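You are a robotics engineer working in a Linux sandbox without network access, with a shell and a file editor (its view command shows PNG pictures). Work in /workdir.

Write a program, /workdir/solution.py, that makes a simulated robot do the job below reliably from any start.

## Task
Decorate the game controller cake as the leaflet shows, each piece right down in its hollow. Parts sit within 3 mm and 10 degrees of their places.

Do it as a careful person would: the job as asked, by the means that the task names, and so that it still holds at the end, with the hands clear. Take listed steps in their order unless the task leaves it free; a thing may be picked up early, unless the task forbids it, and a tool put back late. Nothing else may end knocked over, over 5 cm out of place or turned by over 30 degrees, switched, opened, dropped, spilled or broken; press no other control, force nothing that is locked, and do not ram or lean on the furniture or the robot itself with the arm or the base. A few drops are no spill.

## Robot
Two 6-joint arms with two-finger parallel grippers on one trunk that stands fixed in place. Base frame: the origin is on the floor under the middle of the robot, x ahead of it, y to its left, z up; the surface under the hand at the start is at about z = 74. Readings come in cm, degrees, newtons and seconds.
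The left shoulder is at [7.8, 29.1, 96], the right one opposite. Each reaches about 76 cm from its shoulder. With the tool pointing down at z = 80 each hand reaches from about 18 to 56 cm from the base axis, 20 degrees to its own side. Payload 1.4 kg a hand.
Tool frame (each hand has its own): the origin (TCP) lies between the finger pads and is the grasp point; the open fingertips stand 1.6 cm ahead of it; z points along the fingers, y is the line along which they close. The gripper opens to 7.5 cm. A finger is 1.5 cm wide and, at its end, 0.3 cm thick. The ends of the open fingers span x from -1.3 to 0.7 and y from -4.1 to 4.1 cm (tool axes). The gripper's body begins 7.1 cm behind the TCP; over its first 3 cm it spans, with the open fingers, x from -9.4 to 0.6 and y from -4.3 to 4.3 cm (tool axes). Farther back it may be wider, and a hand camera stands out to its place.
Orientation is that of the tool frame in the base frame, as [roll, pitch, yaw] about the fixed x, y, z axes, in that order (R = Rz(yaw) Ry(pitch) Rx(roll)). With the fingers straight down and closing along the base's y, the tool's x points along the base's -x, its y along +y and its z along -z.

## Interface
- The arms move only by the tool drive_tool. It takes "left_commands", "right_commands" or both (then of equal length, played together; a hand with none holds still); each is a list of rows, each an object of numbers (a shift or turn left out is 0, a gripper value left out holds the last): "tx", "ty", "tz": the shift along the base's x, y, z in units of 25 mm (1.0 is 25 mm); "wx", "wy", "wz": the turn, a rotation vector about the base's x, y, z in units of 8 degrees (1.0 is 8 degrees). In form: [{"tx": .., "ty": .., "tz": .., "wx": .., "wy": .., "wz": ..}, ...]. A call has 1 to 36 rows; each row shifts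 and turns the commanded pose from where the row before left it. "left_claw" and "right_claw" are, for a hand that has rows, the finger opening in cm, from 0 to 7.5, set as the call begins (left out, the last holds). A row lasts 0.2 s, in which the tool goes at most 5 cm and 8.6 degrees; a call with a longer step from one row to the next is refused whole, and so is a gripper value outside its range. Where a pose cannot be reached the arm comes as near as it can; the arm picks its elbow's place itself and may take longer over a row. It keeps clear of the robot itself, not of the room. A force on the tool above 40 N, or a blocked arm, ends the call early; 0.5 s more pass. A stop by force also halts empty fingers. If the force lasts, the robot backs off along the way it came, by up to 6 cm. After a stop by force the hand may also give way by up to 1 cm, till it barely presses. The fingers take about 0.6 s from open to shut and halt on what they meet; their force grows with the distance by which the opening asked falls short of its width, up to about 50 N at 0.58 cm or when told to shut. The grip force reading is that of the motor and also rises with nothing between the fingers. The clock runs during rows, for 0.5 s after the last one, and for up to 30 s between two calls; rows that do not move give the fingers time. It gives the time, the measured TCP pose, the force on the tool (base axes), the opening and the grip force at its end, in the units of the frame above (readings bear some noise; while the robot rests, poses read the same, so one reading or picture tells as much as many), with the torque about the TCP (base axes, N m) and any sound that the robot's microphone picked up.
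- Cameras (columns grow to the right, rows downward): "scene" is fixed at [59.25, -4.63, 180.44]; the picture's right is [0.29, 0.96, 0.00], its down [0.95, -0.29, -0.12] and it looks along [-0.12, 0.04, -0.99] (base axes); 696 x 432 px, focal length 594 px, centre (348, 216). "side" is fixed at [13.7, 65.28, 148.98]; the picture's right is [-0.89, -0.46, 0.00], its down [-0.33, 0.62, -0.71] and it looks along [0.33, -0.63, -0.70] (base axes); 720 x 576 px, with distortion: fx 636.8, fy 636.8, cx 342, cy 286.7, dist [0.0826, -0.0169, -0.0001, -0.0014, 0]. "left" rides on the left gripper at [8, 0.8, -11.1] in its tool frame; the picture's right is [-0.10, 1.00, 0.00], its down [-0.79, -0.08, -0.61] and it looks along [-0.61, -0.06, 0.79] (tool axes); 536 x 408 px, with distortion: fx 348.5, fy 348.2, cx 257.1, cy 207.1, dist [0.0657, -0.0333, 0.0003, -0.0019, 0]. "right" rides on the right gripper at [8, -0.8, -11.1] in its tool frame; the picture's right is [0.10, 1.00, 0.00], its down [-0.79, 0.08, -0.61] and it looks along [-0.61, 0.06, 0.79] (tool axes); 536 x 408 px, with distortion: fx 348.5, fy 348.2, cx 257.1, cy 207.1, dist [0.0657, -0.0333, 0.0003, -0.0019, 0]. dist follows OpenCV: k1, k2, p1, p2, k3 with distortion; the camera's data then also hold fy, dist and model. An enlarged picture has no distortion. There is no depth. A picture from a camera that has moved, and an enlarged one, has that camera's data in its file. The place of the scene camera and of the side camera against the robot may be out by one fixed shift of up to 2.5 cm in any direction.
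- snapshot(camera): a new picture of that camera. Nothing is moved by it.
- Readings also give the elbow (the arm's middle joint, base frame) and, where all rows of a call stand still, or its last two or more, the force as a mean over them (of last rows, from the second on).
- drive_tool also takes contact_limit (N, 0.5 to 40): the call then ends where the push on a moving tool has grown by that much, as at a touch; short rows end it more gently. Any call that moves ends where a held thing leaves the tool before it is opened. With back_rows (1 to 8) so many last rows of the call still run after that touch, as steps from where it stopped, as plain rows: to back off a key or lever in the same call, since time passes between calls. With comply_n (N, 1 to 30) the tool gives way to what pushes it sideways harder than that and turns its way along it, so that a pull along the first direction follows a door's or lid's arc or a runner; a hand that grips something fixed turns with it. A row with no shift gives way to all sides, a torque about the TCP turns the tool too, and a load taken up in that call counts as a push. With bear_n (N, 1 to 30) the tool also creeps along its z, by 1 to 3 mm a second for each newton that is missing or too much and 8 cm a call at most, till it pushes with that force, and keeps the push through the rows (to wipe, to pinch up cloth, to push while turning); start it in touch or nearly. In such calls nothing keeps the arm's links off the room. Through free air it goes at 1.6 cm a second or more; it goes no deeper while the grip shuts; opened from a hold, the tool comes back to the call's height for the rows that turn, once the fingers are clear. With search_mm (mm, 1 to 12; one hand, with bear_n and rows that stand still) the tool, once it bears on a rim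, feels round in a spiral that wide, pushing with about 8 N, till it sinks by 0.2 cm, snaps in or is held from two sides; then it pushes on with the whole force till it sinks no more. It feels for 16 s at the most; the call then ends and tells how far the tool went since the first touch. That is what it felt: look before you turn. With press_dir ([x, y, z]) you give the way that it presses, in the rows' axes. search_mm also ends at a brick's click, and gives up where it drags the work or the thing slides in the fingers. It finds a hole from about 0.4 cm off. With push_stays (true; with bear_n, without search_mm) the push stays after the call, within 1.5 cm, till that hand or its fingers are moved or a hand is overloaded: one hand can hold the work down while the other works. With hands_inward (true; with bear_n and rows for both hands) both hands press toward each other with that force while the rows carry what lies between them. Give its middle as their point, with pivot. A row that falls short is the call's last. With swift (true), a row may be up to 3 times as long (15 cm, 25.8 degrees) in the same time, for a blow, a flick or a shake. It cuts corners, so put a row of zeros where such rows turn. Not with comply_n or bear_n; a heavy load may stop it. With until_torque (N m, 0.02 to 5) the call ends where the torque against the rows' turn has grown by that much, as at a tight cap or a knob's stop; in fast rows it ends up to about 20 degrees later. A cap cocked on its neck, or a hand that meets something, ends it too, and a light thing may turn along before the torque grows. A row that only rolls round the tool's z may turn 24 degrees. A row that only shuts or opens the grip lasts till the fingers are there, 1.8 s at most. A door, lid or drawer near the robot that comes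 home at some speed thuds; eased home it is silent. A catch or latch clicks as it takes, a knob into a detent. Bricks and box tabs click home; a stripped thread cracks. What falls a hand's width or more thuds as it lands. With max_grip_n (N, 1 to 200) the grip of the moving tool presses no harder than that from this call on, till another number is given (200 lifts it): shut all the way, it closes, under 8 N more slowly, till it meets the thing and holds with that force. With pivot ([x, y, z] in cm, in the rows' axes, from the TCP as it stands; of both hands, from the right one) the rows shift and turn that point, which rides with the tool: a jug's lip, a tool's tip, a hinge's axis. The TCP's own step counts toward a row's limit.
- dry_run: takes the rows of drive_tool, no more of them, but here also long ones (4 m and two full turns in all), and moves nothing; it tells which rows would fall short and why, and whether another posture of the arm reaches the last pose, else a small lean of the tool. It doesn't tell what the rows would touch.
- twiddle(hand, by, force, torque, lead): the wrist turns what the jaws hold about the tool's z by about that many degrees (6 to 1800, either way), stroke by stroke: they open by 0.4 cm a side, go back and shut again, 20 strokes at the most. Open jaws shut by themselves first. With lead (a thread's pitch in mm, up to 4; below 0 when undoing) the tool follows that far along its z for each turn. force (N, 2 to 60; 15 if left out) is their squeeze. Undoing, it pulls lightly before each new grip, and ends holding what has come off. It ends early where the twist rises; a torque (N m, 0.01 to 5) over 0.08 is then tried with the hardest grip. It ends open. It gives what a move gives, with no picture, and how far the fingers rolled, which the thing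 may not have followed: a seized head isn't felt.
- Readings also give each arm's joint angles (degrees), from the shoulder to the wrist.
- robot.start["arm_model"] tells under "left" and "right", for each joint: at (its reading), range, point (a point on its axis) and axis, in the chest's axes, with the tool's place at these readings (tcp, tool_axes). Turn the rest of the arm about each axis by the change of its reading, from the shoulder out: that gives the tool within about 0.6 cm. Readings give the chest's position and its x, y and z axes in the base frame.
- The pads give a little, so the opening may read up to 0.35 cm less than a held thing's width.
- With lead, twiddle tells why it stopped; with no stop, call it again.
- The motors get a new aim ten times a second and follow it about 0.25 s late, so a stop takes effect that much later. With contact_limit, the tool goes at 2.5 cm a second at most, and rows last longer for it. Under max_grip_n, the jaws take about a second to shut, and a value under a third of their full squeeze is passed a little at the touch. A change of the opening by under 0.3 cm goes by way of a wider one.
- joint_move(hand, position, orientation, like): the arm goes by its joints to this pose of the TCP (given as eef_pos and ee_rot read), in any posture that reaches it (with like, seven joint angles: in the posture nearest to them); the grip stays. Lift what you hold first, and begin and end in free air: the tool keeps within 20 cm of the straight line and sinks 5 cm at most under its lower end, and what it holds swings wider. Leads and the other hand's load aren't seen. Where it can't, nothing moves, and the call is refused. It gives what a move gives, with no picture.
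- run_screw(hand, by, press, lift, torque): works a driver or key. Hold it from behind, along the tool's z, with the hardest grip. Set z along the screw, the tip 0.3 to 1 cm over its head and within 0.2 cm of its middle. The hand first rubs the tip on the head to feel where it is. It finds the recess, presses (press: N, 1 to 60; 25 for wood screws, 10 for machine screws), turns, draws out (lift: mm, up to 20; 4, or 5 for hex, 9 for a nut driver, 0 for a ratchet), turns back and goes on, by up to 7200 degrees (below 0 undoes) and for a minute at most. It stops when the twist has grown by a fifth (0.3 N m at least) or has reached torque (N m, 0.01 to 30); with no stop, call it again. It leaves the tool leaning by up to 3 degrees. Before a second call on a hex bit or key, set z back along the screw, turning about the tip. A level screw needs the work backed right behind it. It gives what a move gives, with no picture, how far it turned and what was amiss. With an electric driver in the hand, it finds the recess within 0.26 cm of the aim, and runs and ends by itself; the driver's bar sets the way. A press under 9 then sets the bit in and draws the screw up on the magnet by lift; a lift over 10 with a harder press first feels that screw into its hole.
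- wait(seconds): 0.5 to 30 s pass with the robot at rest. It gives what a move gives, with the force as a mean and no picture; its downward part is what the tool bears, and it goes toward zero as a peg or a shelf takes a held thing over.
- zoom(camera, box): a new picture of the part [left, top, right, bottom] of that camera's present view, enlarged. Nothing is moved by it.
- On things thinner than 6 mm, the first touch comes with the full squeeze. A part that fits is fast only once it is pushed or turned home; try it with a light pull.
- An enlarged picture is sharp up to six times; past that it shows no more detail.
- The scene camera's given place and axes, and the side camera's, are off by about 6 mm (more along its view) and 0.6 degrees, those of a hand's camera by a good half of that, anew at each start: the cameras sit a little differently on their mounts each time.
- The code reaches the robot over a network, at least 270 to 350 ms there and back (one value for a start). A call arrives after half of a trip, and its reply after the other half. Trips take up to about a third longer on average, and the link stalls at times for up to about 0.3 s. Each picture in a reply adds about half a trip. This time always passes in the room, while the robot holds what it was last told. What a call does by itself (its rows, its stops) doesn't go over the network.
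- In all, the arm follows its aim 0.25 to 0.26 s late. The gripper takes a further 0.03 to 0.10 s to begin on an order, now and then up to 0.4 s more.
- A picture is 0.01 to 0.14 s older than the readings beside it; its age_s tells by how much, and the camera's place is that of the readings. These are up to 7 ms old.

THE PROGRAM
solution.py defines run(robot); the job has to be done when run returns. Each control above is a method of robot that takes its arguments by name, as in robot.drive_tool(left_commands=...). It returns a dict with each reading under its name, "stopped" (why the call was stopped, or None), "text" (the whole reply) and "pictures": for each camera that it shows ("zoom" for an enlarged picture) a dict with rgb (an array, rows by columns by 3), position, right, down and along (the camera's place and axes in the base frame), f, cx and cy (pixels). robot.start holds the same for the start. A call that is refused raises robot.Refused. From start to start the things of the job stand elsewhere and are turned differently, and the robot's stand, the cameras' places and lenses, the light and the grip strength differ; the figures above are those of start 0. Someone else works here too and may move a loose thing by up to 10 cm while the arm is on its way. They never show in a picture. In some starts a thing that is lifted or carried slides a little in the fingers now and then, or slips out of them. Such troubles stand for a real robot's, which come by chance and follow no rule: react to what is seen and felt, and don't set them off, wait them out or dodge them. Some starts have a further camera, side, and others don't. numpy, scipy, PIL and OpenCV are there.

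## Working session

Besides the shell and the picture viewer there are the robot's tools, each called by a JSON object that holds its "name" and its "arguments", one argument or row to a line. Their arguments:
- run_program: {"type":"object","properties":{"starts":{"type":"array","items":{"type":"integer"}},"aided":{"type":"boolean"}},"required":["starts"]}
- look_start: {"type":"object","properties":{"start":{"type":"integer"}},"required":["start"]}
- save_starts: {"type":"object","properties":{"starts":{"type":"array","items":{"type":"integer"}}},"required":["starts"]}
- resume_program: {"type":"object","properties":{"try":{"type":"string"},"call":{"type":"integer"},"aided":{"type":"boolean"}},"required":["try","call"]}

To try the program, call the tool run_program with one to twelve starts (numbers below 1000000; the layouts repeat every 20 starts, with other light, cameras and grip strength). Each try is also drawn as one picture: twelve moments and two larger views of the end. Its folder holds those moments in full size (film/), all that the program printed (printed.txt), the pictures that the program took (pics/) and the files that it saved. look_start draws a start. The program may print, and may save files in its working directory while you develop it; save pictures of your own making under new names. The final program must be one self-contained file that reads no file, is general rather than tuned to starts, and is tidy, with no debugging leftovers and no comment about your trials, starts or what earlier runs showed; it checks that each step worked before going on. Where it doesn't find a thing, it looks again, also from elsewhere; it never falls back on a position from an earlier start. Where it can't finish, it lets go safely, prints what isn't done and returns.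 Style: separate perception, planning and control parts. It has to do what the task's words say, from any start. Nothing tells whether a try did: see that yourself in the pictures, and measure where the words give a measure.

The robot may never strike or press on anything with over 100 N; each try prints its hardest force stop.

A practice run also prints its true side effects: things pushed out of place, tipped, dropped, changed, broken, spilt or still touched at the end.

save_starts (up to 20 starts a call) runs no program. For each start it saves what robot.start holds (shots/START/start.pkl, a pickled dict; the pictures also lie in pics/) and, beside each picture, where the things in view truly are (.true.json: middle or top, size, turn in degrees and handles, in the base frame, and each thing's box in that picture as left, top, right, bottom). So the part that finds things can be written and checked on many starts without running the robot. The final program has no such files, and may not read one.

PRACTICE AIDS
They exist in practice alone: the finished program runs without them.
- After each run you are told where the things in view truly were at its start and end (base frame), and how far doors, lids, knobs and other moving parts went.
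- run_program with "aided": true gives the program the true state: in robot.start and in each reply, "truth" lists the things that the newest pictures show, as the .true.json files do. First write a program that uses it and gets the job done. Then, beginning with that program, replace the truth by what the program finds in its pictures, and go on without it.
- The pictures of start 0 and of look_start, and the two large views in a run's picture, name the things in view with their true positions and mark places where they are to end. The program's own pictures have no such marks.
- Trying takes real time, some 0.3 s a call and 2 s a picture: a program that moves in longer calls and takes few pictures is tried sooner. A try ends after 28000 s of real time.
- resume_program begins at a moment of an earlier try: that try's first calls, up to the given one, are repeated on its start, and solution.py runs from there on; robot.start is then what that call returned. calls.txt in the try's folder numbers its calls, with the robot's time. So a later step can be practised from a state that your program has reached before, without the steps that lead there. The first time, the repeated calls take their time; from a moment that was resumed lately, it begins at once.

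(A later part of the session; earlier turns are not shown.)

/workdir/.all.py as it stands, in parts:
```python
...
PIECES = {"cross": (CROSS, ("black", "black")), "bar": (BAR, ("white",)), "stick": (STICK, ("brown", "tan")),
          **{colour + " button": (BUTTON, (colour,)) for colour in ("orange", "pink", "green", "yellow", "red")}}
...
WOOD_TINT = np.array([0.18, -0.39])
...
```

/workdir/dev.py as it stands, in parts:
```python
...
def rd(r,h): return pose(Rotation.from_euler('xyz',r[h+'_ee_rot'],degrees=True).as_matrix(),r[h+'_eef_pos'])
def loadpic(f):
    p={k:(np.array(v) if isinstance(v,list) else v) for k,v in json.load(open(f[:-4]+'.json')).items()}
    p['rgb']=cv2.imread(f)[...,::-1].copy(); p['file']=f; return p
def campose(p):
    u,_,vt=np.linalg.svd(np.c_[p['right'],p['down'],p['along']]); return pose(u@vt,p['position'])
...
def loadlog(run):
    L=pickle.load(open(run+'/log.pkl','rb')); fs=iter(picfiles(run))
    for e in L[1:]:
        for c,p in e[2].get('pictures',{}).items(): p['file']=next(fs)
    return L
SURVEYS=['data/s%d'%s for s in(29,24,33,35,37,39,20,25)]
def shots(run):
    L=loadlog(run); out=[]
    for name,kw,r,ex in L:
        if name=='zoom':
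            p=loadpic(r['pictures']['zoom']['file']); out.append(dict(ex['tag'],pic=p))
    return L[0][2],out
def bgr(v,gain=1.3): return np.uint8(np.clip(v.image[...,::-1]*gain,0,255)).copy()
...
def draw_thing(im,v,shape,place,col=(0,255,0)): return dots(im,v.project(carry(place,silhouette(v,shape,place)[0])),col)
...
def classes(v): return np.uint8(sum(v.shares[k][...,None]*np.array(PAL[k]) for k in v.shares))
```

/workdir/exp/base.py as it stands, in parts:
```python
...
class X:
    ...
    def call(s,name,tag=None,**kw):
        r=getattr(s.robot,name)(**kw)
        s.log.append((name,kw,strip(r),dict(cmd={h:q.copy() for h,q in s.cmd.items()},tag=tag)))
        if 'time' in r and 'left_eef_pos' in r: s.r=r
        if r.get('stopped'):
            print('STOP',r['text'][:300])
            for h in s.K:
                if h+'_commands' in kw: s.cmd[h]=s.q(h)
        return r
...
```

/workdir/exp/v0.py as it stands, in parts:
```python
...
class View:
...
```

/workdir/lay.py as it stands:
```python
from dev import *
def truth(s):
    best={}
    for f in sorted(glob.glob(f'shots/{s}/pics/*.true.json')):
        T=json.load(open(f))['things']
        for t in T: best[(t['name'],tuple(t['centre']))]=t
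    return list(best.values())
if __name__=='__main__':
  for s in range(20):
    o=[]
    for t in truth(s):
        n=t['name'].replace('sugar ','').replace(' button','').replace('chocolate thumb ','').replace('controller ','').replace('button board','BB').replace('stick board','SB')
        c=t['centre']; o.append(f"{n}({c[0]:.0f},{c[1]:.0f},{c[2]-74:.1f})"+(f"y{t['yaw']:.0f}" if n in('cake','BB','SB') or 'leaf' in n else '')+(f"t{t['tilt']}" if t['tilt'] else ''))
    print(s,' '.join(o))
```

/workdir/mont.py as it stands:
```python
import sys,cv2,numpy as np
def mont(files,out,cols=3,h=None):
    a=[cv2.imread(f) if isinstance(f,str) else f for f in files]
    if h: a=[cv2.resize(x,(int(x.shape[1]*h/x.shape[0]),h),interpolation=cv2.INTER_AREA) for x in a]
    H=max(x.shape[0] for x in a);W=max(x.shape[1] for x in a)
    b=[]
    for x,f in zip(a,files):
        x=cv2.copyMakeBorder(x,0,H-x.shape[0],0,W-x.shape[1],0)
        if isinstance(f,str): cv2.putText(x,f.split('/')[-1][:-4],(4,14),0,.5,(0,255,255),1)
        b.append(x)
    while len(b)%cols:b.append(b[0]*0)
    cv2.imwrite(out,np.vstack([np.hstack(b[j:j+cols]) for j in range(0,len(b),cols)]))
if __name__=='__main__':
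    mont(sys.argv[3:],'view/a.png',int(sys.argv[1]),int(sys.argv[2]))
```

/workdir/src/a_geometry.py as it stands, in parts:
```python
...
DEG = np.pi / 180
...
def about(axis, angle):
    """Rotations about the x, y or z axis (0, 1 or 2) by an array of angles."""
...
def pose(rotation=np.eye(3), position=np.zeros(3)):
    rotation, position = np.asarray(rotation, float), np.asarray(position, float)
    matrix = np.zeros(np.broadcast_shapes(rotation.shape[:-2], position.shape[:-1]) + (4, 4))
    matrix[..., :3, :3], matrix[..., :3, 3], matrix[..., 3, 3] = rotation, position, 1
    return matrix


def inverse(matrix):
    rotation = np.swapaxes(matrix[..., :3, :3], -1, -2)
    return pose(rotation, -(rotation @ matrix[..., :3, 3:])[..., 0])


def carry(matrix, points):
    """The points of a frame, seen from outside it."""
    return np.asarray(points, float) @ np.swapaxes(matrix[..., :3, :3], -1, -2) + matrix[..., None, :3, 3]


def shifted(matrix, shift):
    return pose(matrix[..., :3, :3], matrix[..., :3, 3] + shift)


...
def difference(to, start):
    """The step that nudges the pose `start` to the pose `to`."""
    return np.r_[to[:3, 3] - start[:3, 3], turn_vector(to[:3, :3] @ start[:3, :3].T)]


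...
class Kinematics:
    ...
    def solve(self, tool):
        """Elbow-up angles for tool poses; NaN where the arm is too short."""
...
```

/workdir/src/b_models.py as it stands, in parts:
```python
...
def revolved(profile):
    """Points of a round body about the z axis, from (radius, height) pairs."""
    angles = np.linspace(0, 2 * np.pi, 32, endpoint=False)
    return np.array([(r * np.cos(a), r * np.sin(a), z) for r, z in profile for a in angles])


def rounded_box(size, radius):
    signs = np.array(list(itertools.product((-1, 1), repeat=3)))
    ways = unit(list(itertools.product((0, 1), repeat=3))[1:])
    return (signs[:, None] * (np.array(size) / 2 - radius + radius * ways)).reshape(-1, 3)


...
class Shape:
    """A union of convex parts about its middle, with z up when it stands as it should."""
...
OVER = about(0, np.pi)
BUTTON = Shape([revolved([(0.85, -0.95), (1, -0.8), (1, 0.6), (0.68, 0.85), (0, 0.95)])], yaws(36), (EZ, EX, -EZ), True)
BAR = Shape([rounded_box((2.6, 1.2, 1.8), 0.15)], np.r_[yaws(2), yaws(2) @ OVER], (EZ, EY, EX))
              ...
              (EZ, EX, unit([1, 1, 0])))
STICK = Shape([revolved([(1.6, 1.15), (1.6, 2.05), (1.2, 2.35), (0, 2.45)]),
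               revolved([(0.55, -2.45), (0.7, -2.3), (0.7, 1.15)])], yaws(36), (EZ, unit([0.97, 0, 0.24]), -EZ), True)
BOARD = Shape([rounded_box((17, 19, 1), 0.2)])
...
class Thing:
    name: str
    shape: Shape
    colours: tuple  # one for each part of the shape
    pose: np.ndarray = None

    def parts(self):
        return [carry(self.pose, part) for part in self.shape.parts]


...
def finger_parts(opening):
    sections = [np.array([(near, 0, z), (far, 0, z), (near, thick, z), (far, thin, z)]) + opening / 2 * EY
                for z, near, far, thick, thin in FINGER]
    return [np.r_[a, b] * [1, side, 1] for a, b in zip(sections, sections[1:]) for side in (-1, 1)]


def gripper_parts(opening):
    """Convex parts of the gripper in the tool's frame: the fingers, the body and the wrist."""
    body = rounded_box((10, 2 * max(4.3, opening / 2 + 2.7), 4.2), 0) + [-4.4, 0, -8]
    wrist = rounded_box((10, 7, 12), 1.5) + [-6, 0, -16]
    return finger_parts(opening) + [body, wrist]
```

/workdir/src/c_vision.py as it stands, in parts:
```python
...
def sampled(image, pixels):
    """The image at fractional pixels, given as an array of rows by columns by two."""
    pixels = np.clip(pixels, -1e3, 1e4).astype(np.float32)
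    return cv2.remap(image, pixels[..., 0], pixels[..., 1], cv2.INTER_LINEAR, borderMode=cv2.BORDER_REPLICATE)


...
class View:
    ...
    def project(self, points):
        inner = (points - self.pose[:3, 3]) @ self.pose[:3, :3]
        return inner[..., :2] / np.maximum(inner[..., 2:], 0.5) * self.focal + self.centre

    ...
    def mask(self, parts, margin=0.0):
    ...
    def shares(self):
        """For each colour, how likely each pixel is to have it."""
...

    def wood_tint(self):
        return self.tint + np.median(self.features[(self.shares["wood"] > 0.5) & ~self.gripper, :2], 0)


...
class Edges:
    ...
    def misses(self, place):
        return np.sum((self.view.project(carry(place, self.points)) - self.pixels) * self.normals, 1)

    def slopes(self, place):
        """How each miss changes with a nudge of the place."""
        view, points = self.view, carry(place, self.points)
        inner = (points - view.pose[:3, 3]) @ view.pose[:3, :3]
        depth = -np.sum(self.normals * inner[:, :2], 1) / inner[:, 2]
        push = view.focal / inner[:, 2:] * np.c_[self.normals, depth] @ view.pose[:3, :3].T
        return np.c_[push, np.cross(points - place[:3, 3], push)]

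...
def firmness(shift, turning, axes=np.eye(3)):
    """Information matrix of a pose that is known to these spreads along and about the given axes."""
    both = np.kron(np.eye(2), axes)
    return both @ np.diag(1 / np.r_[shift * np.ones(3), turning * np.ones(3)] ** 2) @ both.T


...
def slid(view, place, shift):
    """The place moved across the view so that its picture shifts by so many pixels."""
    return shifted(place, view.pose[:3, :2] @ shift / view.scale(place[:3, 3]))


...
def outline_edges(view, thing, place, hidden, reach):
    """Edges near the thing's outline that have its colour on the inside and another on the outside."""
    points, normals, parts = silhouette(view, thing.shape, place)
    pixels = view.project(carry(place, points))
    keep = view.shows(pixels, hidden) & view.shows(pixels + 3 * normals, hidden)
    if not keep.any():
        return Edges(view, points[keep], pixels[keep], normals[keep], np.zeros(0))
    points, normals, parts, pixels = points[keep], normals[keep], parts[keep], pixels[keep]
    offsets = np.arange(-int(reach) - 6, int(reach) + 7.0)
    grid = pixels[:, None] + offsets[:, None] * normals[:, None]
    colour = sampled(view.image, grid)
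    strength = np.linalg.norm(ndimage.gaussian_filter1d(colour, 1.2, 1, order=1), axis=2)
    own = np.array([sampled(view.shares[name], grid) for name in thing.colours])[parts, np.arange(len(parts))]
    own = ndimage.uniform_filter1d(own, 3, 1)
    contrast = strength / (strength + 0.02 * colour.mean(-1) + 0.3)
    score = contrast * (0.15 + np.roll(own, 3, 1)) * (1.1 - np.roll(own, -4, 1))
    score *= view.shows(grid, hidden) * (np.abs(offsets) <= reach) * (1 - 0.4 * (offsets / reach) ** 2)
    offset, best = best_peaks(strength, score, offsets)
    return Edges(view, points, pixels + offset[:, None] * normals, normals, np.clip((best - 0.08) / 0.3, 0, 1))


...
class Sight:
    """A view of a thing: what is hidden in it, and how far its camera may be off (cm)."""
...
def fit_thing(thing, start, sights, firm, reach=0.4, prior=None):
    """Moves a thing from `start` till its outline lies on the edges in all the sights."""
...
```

{"name": "run_program", "arguments": {
  "starts": [29,24,33,35,37,39,20,25],
  "aided": true
}}

```text
start 29: the program ran to its end; ended at 96 s after 56 calls; force stops 0; side effects: none; picture: runs/015_start29/film.png
truly, at the start (base frame, cm): controller cake middle [40.4, 13.5, 77.0], turned 172.0 degrees; pink sugar button middle [46.0, -5.7, 75.0], turned 5.0 degrees; green sugar button middle [52.2, -20.1, 75.9], turned -171.0 degrees; yellow sugar button middle [63.1, -23.5, 75.0], turned 86.0 degrees; orange sugar button middle [53.3, -23.8, 75.9], turned -111.0 degrees; sugar cross middle [63.7, 46.7, 74.9], turned -34.0 degrees; sugar bar middle [47.9, 47.7, 75.9], turned -47.0 degrees; chocolate thumb stick middle [56.7, 51.4, 76.4], turned -128.0 degrees; sugar bar middle [46.0, 29.9, 75.4], turned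 -56.0 degrees; chocolate thumb stick middle [34.7, 35.2, 76.4], turned -144.0 degrees; red sugar button middle [46.5, -20.5, 75.9], turned 90.0 degrees; stick board middle [51.5, 39.5, 75.4], turned -90.0 degrees; button board middle [51.5, -16.5, 74.5], turned -90.0 degrees
truly, at the end (base frame, cm): controller cake middle [40.4, 13.5, 77.0], turned 172.0 degrees; pink sugar button middle [46.0, -5.7, 75.0], turned 5.0 degrees; green sugar button middle [52.2, -20.1, 75.9], turned -171.0 degrees; yellow sugar button middle [63.1, -23.5, 75.0], turned 86.0 degrees; orange sugar button middle [53.3, -23.8, 75.9], turned -111.0 degrees; sugar cross middle [63.7, 46.7, 74.9], turned -34.0 degrees; sugar bar middle [47.9, 47.7, 75.9], turned -47.0 degrees; chocolate thumb stick middle [56.7, 51.4, 76.4], turned -128.0 degrees; sugar bar middle [46.0, 29.9, 75.4], turned -56.0 degrees; chocolate thumb stick middle [34.7, 35.2, 76.4], turned -144.0 degrees; red sugar button middle [46.5, -20.5, 75.9], turned 90.0 degrees; stick board middle [51.5, 39.5, 75.4], turned -90.0 degrees; button board middle [51.5, -16.5, 74.5], turned -90.0 degrees

start 24: the program ran to its end; ended at 98 s after 56 calls; force stops 0; side effects: none; picture: runs/015_start24/film.png
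truly, at the start (base frame, cm): controller cake middle [45.6, -9.5, 77.0], turned 172.0 degrees; pink sugar button middle [55.6, -47.2, 75.0], turned -1.0 degrees; green sugar button middle [44.7, -26.5, 75.0], turned 146.0 degrees; yellow sugar button middle [60.1, -26.1, 75.0], turned -56.0 degrees; orange sugar button middle [53.2, -25.4, 75.0], turned 87.0 degrees; sugar cross middle [45.2, 31.7, 74.9], turned -59.0 degrees; sugar bar middle [40.4, 24.8, 74.9], turned 40.0 degrees; chocolate thumb stick middle [54.3, 19.9, 77.4], turned -142.0 degrees; sugar bar middle [50.6, 26.0, 75.9], turned 180.0 degrees; chocolate thumb stick middle [58.5, 12.4, 77.4], turned -149.0 degrees; red sugar button middle [46.5, -40.5, 75.9], turned 90.0 degrees; button board middle [51.5, -36.5, 74.5], turned -90.0 degrees; folded blue t-shirt middle [49.2, 67.1, 77.1], turned -89.0 degrees; folded navy t-shirt middle [49.5, 67.5, 75.0], turned -91.0 degrees; stick board middle [51.5, 19.5, 75.4], turned -90.0 degrees
truly, at the end (base frame, cm): controller cake middle [45.6, -9.5, 77.0], turned 172.0 degrees; pink sugar button middle [55.6, -47.2, 75.0], turned -1.0 degrees; green sugar button middle [44.7, -26.5, 75.0], turned 146.0 degrees; yellow sugar button middle [60.1, -26.1, 75.0], turned -56.0 degrees; orange sugar button middle [53.2, -25.4, 75.0], turned 87.0 degrees; sugar cross middle [45.2, 31.7, 74.9], turned -59.0 degrees; sugar bar middle [40.4, 24.8, 74.9], turned 40.0 degrees; chocolate thumb stick middle [54.3, 19.9, 77.4], turned -142.0 degrees; sugar bar middle [50.6, 26.0, 75.9], turned 180.0 degrees; chocolate thumb stick middle [58.5, 12.4, 77.4], turned -149.0 degrees; red sugar button middle [46.5, -40.5, 75.9], turned 90.0 degrees; button board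 middle [51.5, -36.5, 74.5], turned -90.0 degrees; stick board middle [51.5, 19.5, 75.4], turned -90.0 degrees

start 33: the program ran to its end; ended at 97 s after 56 calls; force stops 0; side effects: none; picture: runs/015_start33/film.png
truly, at the start (base frame, cm): controller cake middle [42.0, -7.0, 77.0], turned 14.0 degrees; pink sugar button middle [58.0, -31.9, 75.9], turned -9.0 degrees; green sugar button middle [66.5, -38.4, 75.0], turned 77.0 degrees; yellow sugar button middle [58.0, -44.5, 75.0], turned -172.0 degrees; orange sugar button middle [41.1, -29.3, 75.0], turned 93.0 degrees; sugar cross middle [67.5, 37.5, 75.4], turned -97.0 degrees; sugar bar middle [50.8, 13.3, 74.9], turned -174.0 degrees; chocolate thumb stick middle [45.3, 11.6, 76.4], turned 115.0 degrees; sugar bar middle [41.7, 34.1, 74.9], turned -171.0 degrees; chocolate thumb stick middle [39.4, 28.5, 76.4], turned 53.0 degrees; red sugar button middle [48.0, -35.7, 75.9], turned 91.0 degrees; button board middle [52.9, -31.6, 74.5], turned -89.0 degrees; folded blue t-shirt middle [49.2, 72.1, 77.1], turned -89.0 degrees; stick board middle [58.5, 25.9, 75.4], turned -84.0 degrees; folded navy t-shirt middle [49.5, 72.5, 75.0], turned -91.0 degrees
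truly, at the end (base frame, cm): controller cake middle [42.0, -7.0, 77.0], turned 14.0 degrees; pink sugar button middle [58.0, -31.9, 75.9], turned -9.0 degrees; green sugar button middle [66.5, -38.4, 75.0], turned 77.0 degrees; yellow sugar button middle [58.0, -44.5, 75.0], turned -172.0 degrees; orange sugar button middle [41.1, -29.3, 75.0], turned 93.0 degrees; sugar cross middle [67.5, 37.5, 75.4], turned -97.0 degrees; sugar bar middle [50.8, 13.3, 74.9], turned -174.0 degrees; chocolate thumb stick middle [45.3, 11.6, 76.4], turned 115.0 degrees; sugar bar middle [41.7, 34.1, 74.9], turned -171.0 degrees; chocolate thumb stick middle [39.4, 28.5, 76.4], turned 53.0 degrees; red sugar button middle [48.0, -35.7, 75.9], turned 91.0 degrees; button board middle [52.9, -31.6, 74.5], turned -89.0 degrees; stick board middle [58.5, 25.9, 75.4], turned -84.0 degrees

start 35: the program ran to its end; ended at 96 s after 56 calls; force stops 0; side effects: none; picture: runs/015_start35/film.png
truly, at the start (base frame, cm): controller cake middle [52.2, 0.2, 77.0], turned -88.0 degrees; pink sugar button middle [51.0, -32.2, 75.9], turned 156.0 degrees; green sugar button middle [48.9, -26.3, 75.9], turned 137.0 degrees; yellow sugar button middle [37.2, 6.2, 75.0], turned 179.0 degrees; orange sugar button middle [52.5, -21.4, 75.9], turned 164.0 degrees; sugar cross middle [43.7, 39.4, 74.9], turned 75.0 degrees; sugar bar middle [35.4, 21.1, 74.9], turned -15.0 degrees; chocolate thumb stick middle [36.7, 31.8, 76.4], turned -130.0 degrees; sugar bar middle [55.4, 37.6, 75.3], turned 71.0 degrees; chocolate thumb stick middle [64.0, 29.5, 75.2], turned 44.0 degrees; red sugar button middle [47.4, -30.6, 75.9], turned 87.0 degrees; button board middle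 [52.6, -26.8, 74.5], turned -93.0 degrees; stick board middle [52.1, 27.9, 75.4], turned -92.0 degrees
truly, at the end (base frame, cm): controller cake middle [52.2, 0.2, 77.0], turned -88.0 degrees; pink sugar button middle [51.0, -32.2, 75.9], turned 156.0 degrees; green sugar button middle [48.9, -26.3, 75.9], turned 137.0 degrees; yellow sugar button middle [37.2, 6.2, 75.0], turned 179.0 degrees; orange sugar button middle [52.5, -21.4, 75.9], turned 164.0 degrees; sugar cross middle [43.7, 39.4, 74.9], turned 75.0 degrees; sugar bar middle [35.4, 21.1, 74.9], turned -15.0 degrees; chocolate thumb stick middle [36.7, 31.8, 76.4], turned -130.0 degrees; sugar bar middle [55.4, 37.6, 75.3], turned 71.0 degrees; chocolate thumb stick middle [64.0, 29.5, 75.2], turned 44.0 degrees; red sugar button middle [47.4, -30.6, 75.9], turned 87.0 degrees; stick board middle [52.1, 27.9, 75.4], turned -92.0 degrees; button board middle [52.6, -26.8, 74.5], turned -93.0 degrees

start 37: the program ran to its end; ended at 101 s after 56 calls; force stops 0; side effects: none; picture: runs/015_start37/film.png
truly, at the start (base frame, cm): controller cake middle [51.5, 6.5, 77.0], turned -90.0 degrees; pink sugar button middle [38.6, -15.8, 75.0], turned 159.0 degrees; green sugar button middle [64.7, -3.3, 75.0], turned -143.0 degrees; yellow sugar button middle [37.7, 1.0, 75.0], turned 128.0 degrees; orange sugar button middle [56.5, -35.4, 75.0], turned 104.0 degrees; sugar cross middle [43.2, 35.5, 75.9], turned 6.0 degrees; sugar bar middle [38.2, 23.4, 74.9], turned 55.0 degrees; chocolate thumb stick middle [53.8, 35.4, 77.4], turned 173.0 degrees; sugar bar middle [62.5, 37.3, 74.6], turned -120.0 degrees; chocolate thumb stick middle [51.1, 45.6, 76.4],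 turned 59.0 degrees; red sugar button middle [48.8, -25.1, 75.9], turned 91.0 degrees; stick board middle [51.3, 34.9, 75.4], turned -95.0 degrees; button board middle [53.7, -21.0, 74.5], turned -89.0 degrees
truly, at the end (base frame, cm): controller cake middle [51.5, 6.5, 77.0], turned -90.0 degrees; pink sugar button middle [38.6, -15.8, 75.0], turned 159.0 degrees; green sugar button middle [64.7, -3.3, 75.0], turned -143.0 degrees; yellow sugar button middle [37.7, 1.0, 75.0], turned 128.0 degrees; orange sugar button middle [56.5, -35.4, 75.0], turned 104.0 degrees; sugar cross middle [43.2, 35.5, 75.9], turned 6.0 degrees; sugar bar middle [38.2, 23.4, 74.9], turned 55.0 degrees; chocolate thumb stick middle [53.8, 35.4, 77.4], turned 173.0 degrees; sugar bar middle [62.5, 37.3, 74.6], turned -120.0 degrees; chocolate thumb stick middle [51.1, 45.6, 76.4], turned 59.0 degrees; red sugar button middle [48.8, -25.1, 75.9], turned 91.0 degrees; stick board middle [51.3, 34.9, 75.4], turned -95.0 degrees; button board middle [53.7, -21.0, 74.5], turned -89.0 degrees

start 39: the program ran to its end; ended at 98 s after 56 calls; force stops 0; side effects: none; picture: runs/015_start39/film.png
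truly, at the start (base frame, cm): controller cake middle [51.5, 11.5, 77.0], turned -90.0 degrees; pink sugar button middle [40.0, -10.7, 75.0], turned 13.0 degrees; green sugar button middle [56.1, -28.7, 74.9], turned 105.0 degrees; yellow sugar button middle [51.9, -15.7, 75.9], turned -161.0 degrees; orange sugar button middle [44.0, -7.4, 75.0], turned -175.0 degrees; sugar cross middle [51.9, 42.3, 75.9], turned 175.0 degrees; sugar bar middle [64.8, 41.4, 74.9], turned 11.0 degrees; chocolate thumb stick middle [35.8, 21.8, 76.4], turned 18.0 degrees; sugar bar middle [41.1, 38.3, 75.4], turned 167.0 degrees; chocolate thumb stick middle [43.3, 51.6, 76.4], turned -125.0 degrees; red sugar button middle [47.5, -21.8, 75.9], turned 94.0 degrees; stick board middle [51.9, 39.1, 75.4], turned -92.0 degrees; button board middle [52.2, -17.4, 74.5], turned -86.0 degrees
truly, at the end (base frame, cm): controller cake middle [51.5, 11.5, 77.0], turned -90.0 degrees; pink sugar button middle [40.0, -10.7, 75.0], turned 13.0 degrees; green sugar button middle [56.1, -28.7, 74.9], turned 105.0 degrees; yellow sugar button middle [51.9, -15.7, 75.9], turned -161.0 degrees; orange sugar button middle [44.0, -7.4, 75.0], turned -175.0 degrees; sugar cross middle [51.9, 42.3, 75.9], turned 175.0 degrees; sugar bar middle [64.8, 41.4, 74.9], turned 11.0 degrees; chocolate thumb stick middle [35.8, 21.8, 76.4], turned 18.0 degrees; sugar bar middle [41.1, 38.3, 75.4], turned 167.0 degrees; chocolate thumb stick middle [43.3, 51.6, 76.4], turned -125.0 degrees; red sugar button middle [47.5, -21.8, 75.9], turned 94.0 degrees; stick board middle [51.9, 39.1, 75.4], turned -92.0 degrees; button board middle [52.2, -17.4, 74.5], turned -86.0 degrees

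start 20: the program ran to its end; ended at 98 s after 56 calls; force stops 0; side effects: none; picture: runs/015_start20/film.png
truly, at the start (base frame, cm): controller cake middle [52.2, 2.0, 77.0], turned -88.0 degrees; pink sugar button middle [48.4, -15.7, 75.0], turned -161.0 degrees; green sugar button middle [63.9, -20.9, 75.0], turned -156.0 degrees; yellow sugar button middle [58.1, -36.9, 75.0], turned 139.0 degrees; orange sugar button middle [37.9, -26.6, 75.0], turned 19.0 degrees; sugar cross middle [44.3, 38.8, 75.9], turned -108.0 degrees; sugar bar middle [38.4, 26.1, 74.9], turned 84.0 degrees; chocolate thumb stick middle [50.8, 26.9, 77.4], turned -21.0 degrees; sugar bar middle [36.5, 30.6, 74.9], turned -129.0 degrees; chocolate thumb stick middle [36.3, 15.3, 76.4], turned 73.0 degrees; red sugar button middle [46.5, -30.5, 75.9], turned 90.0 degrees; button board middle [51.5, -26.5, 74.5], turned -90.0 degrees; stick board middle [52.4, 30.8, 75.4], turned -90.0 degrees
truly, at the end (base frame, cm): controller cake middle [52.2, 2.0, 77.0], turned -88.0 degrees; pink sugar button middle [48.4, -15.7, 75.0], turned -161.0 degrees; green sugar button middle [63.9, -20.9, 75.0], turned -156.0 degrees; yellow sugar button middle [58.1, -36.9, 75.0], turned 139.0 degrees; orange sugar button middle [37.9, -26.6, 75.0], turned 19.0 degrees; sugar cross middle [44.3, 38.8, 75.9], turned -108.0 degrees; sugar bar middle [38.4, 26.1, 74.9], turned 84.0 degrees; chocolate thumb stick middle [50.8, 26.9, 77.4], turned -21.0 degrees; sugar bar middle [36.5, 30.6, 74.9], turned -129.0 degrees; chocolate thumb stick middle [36.3, 15.3, 76.4], turned 73.0 degrees; red sugar button middle [46.5, -30.5, 75.9], turned 90.0 degrees; button board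 middle [51.5, -26.5, 74.5], turned -90.0 degrees; stick board middle [52.4, 30.8, 75.4], turned -90.0 degrees

start 25: the program ran to its end; ended at 102 s after 56 calls; force stops 0; side effects: none; picture: runs/015_start25/film.png
truly, at the start (base frame, cm): controller cake middle [47.2, 5.2, 77.0], turned -90.0 degrees; pink sugar button middle [62.8, -14.9, 75.0], turned 132.0 degrees; green sugar button middle [59.5, -20.4, 75.9], turned -84.0 degrees; yellow sugar button middle [62.8, -24.5, 75.0], turned -170.0 degrees; orange sugar button middle [55.3, -34.6, 75.0], turned -72.0 degrees; sugar cross middle [48.7, 44.2, 75.6], turned 151.0 degrees; sugar bar middle [38.6, 34.1, 74.9], turned 78.0 degrees; chocolate thumb stick middle [52.7, 26.4, 77.4], turned -179.0 degrees; sugar bar middle [40.8, 42.6, 75.4], turned -12.0 degrees; chocolate thumb stick middle [56.7, 46.0, 76.4], turned -10.0 degrees; red sugar button middle [46.5, -25.5, 75.9], turned 90.0 degrees; stick board middle [51.5, 34.5, 75.4], turned -90.0 degrees; button board middle [51.5, -21.5, 74.5], turned -90.0 degrees
truly, at the end (base frame, cm): controller cake middle [47.2, 5.2, 77.0], turned -90.0 degrees; pink sugar button middle [62.8, -14.9, 75.0], turned 132.0 degrees; green sugar button middle [59.5, -20.4, 75.9], turned -84.0 degrees; yellow sugar button middle [62.8, -24.5, 75.0], turned -170.0 degrees; orange sugar button middle [55.3, -34.6, 75.0], turned -72.0 degrees; sugar cross middle [48.7, 44.2, 75.6], turned 151.0 degrees; sugar bar middle [38.6, 34.1, 74.9], turned 78.0 degrees; chocolate thumb stick middle [52.7, 26.4, 77.4], turned -179.0 degrees; sugar bar middle [40.8, 42.6, 75.4], turned -12.0 degrees; chocolate thumb stick middle [56.7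, 46.0, 76.4], turned -10.0 degrees; red sugar button middle [46.5, -25.5, 75.9], turned 90.0 degrees; stick board middle [51.5, 34.5, 75.4], turned -90.0 degrees; button board middle [51.5, -21.5, 74.5], turned -90.0 degrees
```

```bash
cd /workdir && for s in 29 24 33 35 37 39 20 25; do cp -r runs/015_start$s data/s$s; rm -rf data/s$s/film; done; sed -i "s|^SURVEYS=.*|SURVEYS=['data/s%d'%s for s in(29,24,33,35,37,39,20,25)]|" dev.py; du -sh data
```

```text
93M	data
```

```bash
cd /workdir
cat > t9.py <<'E'
from dev import *
from scipy.optimize import minimize
run='data/close6'; L=loadlog(run); st=L[0][2]; D=[]
from lay import truth
T=truth(6)
for name,kw,r,ex in L:
    if 'left_eef_pos' in r: last=r
    if name=='zoom':
        h=kw['camera']; p=loadpic(r['pictures']['zoom']['file']); C=campose(p)
        v=View(p,inverse(rd(last,h))@C,7.5,WOOD_TINT); v.pose=C; v.tint=v.wood_tint(); del v.features,v.shares
        t=min([t for t in T if t['name']==ex['tag']],key=lambda t:np.linalg.norm(t['centre']-rd(last,h)[:3,3]))
        n=t['name'].replace('sugar ','').replace('chocolate thumb ','')
        th=Thing(n,*PIECES[n]); R=about(2,t['yaw']*DEG)@about(0,t['tilt']*DEG)
        m=ndimage.binary_opening(sum(v.shares[c] for c in set(th.colours))*~v.gripper>.5,iterations=3); lab,k=ndimage.label(m)
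        if not k: continue
        c=np.array(ndimage.center_of_mass(lab==np.bincount(lab.ravel())[1:].argmax()+1))[::-1]
        P=pose(R,t['centre']); P=slid(v,P,c-v.project(P[:3,3]))
        fs=[fit_thing(th,shifted(P,v.pose[:3,2]*d),[Sight(v,v.gripper)],firmness(1,4*DEG),.5) for d in(-1,0,1)]
        f=max(fs,key=lambda f:f.support)
        if f.support>.3: D.append([v,th,f])
        print(n,'%.2f'%f.support,f.seen,end=' | ')
def shapes(n,x):
    if 'button' in n: return Shape([revolved([(1-x[0],-.95),(1,-.95+x[1]),(1,x[2]),(x[3],x[4]),(x[5],.95)])])
    if n=='bar': return Shape([rounded_box((2.6,1.2,1.8),x[0])])
    if n=='cross': return Shape([rounded_box((5,x[1],1.8),x[0]),rounded_box((x[1],5,1.8),x[0])])
    return Shape([revolved([(1.6,x[0]),(1.6,x[1]),(x[2],x[3]),(0,2.45)]),revolved([(.7-x[4],-2.45),(x[5],-2.45+x[4]),(x[5],x[0])])])
ims=[]
from scipy.optimize import least_squares
for key,x in(('button',[.15,.15,.6,.68,.85,.3]),('bar',[.15]),('cross',[.15,1.7]),('stick',[1.15,2.05,1.2,2.35,.15,.7])):
    G=[d for d in D if key in d[1].name]; x=np.array(x)
    for it in range(8):
        sh=shapes(key,x); H=np.eye(len(x))*30; b=np.zeros(len(x))
        for d in G:
            v,th,f=d; th.shape=sh; d[2]=f=fit_thing(th,f.place,[Sight(v,v.gripper)],firmness(1,4*DEG),.1)
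            e=outline_edges(v,th,f.place,v.gripper,5); r=e.misses(f.place); J=e.slopes(f.place)
            parts=np.array([np.argmin([np.abs(((v.project(carry(f.place,p))-px)@n).max()) for p in sh.parts]) for px,n in zip(v.project(carry(f.place,e.points)),e.normals)])
            def sup(sh): return np.array([(v.project(carry(f.place,p))@e.normals.T).max(0) for p in sh.parts])[parts,np.arange(len(r))]
            Js=np.array([(sup(shapes(key,x+1e-3*u))-sup(sh))/1e-3 for u in np.eye(len(x))]).T
            w=e.found/(1+(r/1.5)**2)**2; A=np.c_[Js,J]; N=A.T@(A*w[:,None]); N[len(x):,len(x):]+=firmness(1,4*DEG); g=A.T@(w*r); k=len(x)
            K=N[:k,k:]@np.linalg.inv(N[k:,k:]); H+=N[:k,:k]-K@N[k:,:k]; b+=g[:k]-K@g[k:]
        x=x-np.linalg.solve(H,b)
    print('\n',key,np.round(x,3).tolist(),np.array([d[2].support for d in G]))
    for v,th,f in G[:4]: ims.append(draw_thing(bgr(v),v,th.shape,f.place))
mont(ims,'view/a.png',4,360)
E
python t9.py
```

```text
pink button 0.82 144 | pink button 0.78 160 | pink button 0.74 160 | pink button 0.93 160 | green button 0.66 140 | green button 0.69 160 | green button 0.76 160 | green button 0.91 160 | cross 0.14 189 | cross 0.93 193 | cross 0.97 200 | cross 0.91 218 | bar 0.91 160 | bar 0.90 160 | bar 0.91 160 | bar 0.96 160 | bar 0.82 109 | bar 0.83 137 | bar 0.85 128 | bar 0.94 123 | stick 0.54 222 | stick 0.86 213 | stick 0.81 199 | stick 0.80 198 | 
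 button [0.232, 0.15, 0.675, 0.663, 0.969, 0.3] [0.91 0.94 0.92 0.96 0.78 0.94 0.92 0.95]

 bar [0.166] [0.91 0.9  0.93 0.95 0.82 0.86 0.84 0.94]

 cross [0.132, 1.684] [0.92 0.97 0.91]

 stick [1.223, 2.113, 1.398, 2.276, 0.009, 0.704] [0.54 0.89 0.84 0.85]
```

View /workdir/view/a.png

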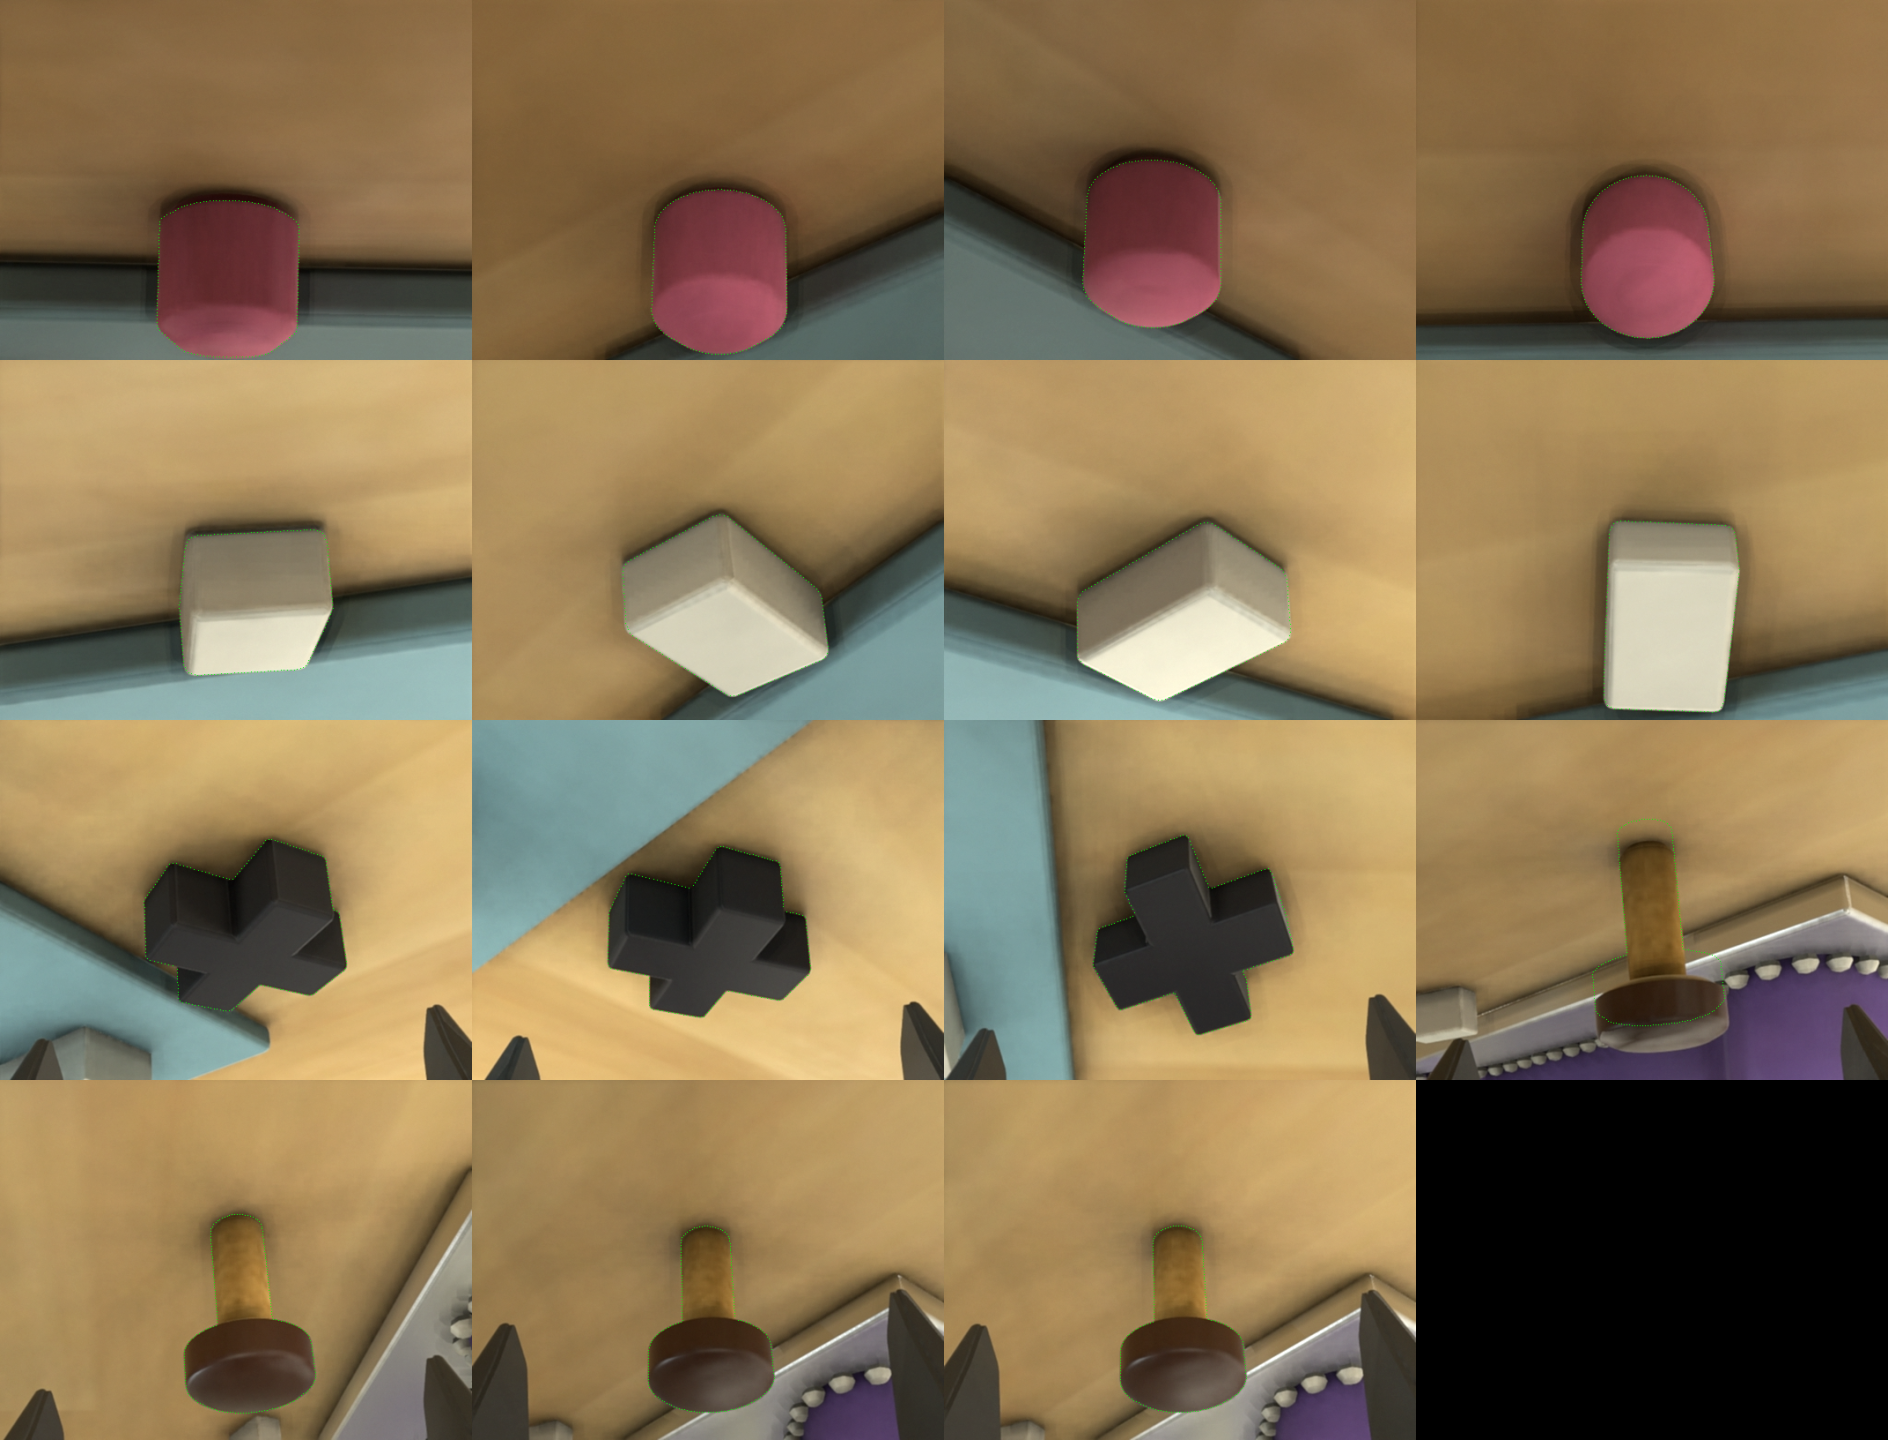

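```bash
cd /workdir && python - <<'E'
s=open('src/b_models.py').read()
s=s.replace("[(0.85, -0.95), (1, -0.8), (1, 0.6), (0.68, 0.85), (0, 0.95)]","[(0.87, -0.95), (1, -0.83), (1, 0.62), (0.67, 0.9), (0, 0.96)]")
s=s.replace("[(1.6, 1.15), (1.6, 2.05), (1.2, 2.35), (0, 2.45)]","[(1.6, 1.2), (1.6, 2.08), (1.3, 2.3), (0, 2.45)]").replace("[(0.55, -2.45), (0.7, -2.3), (0.7, 1.15)]","[(0.62, -2.45), (0.7, -2.37), (0.7, 1.2)]")
s=s.replace("colours: tuple  # one for each part of the shape","colours: tuple  # for each part of the shape, the names of the colours that it may show")
open('src/b_models.py','w').write(s)
s=open('src/c_vision.py').read()
s=s.replace("""    def wood_tint(self):""","""    def share(self, names):
        return sum(self.shares[name] for name in names.split())

    def wood_tint(self):""")
s=s.replace("own = np.array([sampled(view.shares[name], grid) for name in thing.colours])[parts, np.arange(len(parts))]","own = np.array([sampled(view.share(names), grid) for names in thing.colours])[parts, np.arange(len(parts))]")
open('src/c_vision.py','w').write(s)
E
cat > t10.py <<'E'
from dev import *
ims=[];E=[]
def fit_mount(views,mount,opening):
    shape=Shape(finger_parts(opening)[:4]); th=Thing('f',shape,('black brown white',)*4)
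    sights=[]
    for v in views:
        v.pose=mount; sights.append(Sight(v,v.mask(gripper_parts(opening)[4:],.5)))
    f=fit_thing(th,pose(),sights,firmness(.4,.4*DEG),.5)
    return f,th
for run in SURVEYS:
    st,S=shots(run)
    for h in('left','right'):
        mount=inverse(rd(st,h))@campose(st['pictures'][h])
        F=[s for s in S if s['side']==h and s['tag']=='fingers']
        V=[View(s['pic'],mount,s['opening'],WOOD_TINT) for s in F]
        for v in V:
            f,th=fit_mount([v],mount,F[0]['opening']); e=difference(inverse(f.place)@mount,mount)/[1,1,1,DEG,DEG,DEG]
            E.append(e); print(run,h,'%.2f'%f.support,f.seen,e)
        ims.append(draw_thing(bgr(v),v,th.shape,f.place))
print(np.mean(E[0::4]+E[1::4],0),np.mean(E[2::4]+E[3::4],0),np.std(E,0))
mont(ims[:6],'view/a.png',3)
E
python t10.py
```

```text
data/s29 left 0.60 232 [ 0.2   0.12  0.1   0.11  0.05 -0.01]
data/s29 left 0.72 232 [ 0.2   0.11  0.15  0.07 -0.   -0.08]
data/s29 right 0.69 224 [-0.54  0.08  0.32  0.31 -0.07 -0.25]
data/s29 right 0.63 224 [-0.55  0.08  0.31  0.3  -0.01 -0.23]
data/s24 left 0.66 221 [ 0.09 -0.13  0.34  0.06  0.    0.01]
data/s24 left 0.72 221 [ 0.06 -0.12  0.31  0.1   0.17 -0.02]
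data/s24 right 0.66 229 [-0.09  0.15  0.14  0.33 -0.04 -0.19]
data/s24 right 0.61 229 [-0.11  0.16  0.12  0.28  0.08 -0.08]
data/s33 left 0.69 254 [ 0.16  0.35 -0.91  0.11 -0.12  0.  ]
data/s33 left 0.66 254 [ 0.16  0.34 -0.91  0.12 -0.11 -0.08]
data/s33 right 0.73 238 [-0.13 -0.17 -0.06  0.18  0.13 -0.12]
data/s33 right 0.54 236 [-0.16 -0.19 -0.01  0.11  0.16 -0.07]
data/s35 left 0.69 198 [-0.14 -0.3   0.8   0.13 -0.22 -0.02]
data/s35 left 0.35 225 [-0.19 -0.14  0.18 -0.14 -0.05  0.15]
data/s35 right 0.73 233 [ 0.66 -0.17 -0.18  0.02  0.19  0.08]
data/s35 right 0.33 245 [ 0.38 -0.22 -0.33  0.04  0.03 -0.06]
data/s37 left 0.65 235 [-0.13  0.08  0.04 -0.07  0.08  0.06]
data/s37 left 0.69 235 [-0.15  0.1   0.05  0.04  0.15  0.03]
data/s37 right 0.71 225 [-0.15 -0.11  0.42 -0.    0.02  0.01]
data/s37 right 0.68 225 [-0.17 -0.12  0.42 -0.01  0.07  0.01]
data/s39 left 0.67 243 [ 0.18 -0.02 -0.28  0.14 -0.06 -0.08]
data/s39 left 0.69 242 [ 0.15 -0.01 -0.3   0.2   0.14 -0.15]
data/s39 right 0.71 223 [ 0.03  0.29  0.26  0.29 -0.19 -0.12]
data/s39 right 0.63 223 [-0.01  0.23  0.26  0.03 -0.1  -0.14]
data/s20 left 0.70 230 [-0.03 -0.24 -0.15 -0.23 -0.07  0.13]
data/s20 left 0.64 230 [-0.04 -0.23 -0.15 -0.16  0.01  0.08]
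data/s20 right 0.70 245 [ 0.36 -0.17 -0.38  0.07  0.01  0.03]
data/s20 right 0.53 244 [ 0.32 -0.19 -0.37 -0.04  0.12  0.07]
data/s25 left 0.60 226 [-0.14  0.11  0.34  0.06  0.11 -0.01]
data/s25 left 0.70 226 [-0.14  0.1   0.33  0.01  0.21 -0.06]
data/s25 right 0.77 214 [ 0.13  0.34  0.26  0.01  0.09 -0.11]
data/s25 right 0.66 214 [ 0.14  0.32  0.27 -0.06  0.03 -0.11]
[ 0.02  0.01 -0.    0.03  0.02 -0.  ] [ 0.01  0.02  0.09  0.12  0.03 -0.08] [0.24 0.19 0.36 0.13 0.11 0.1 ]
```

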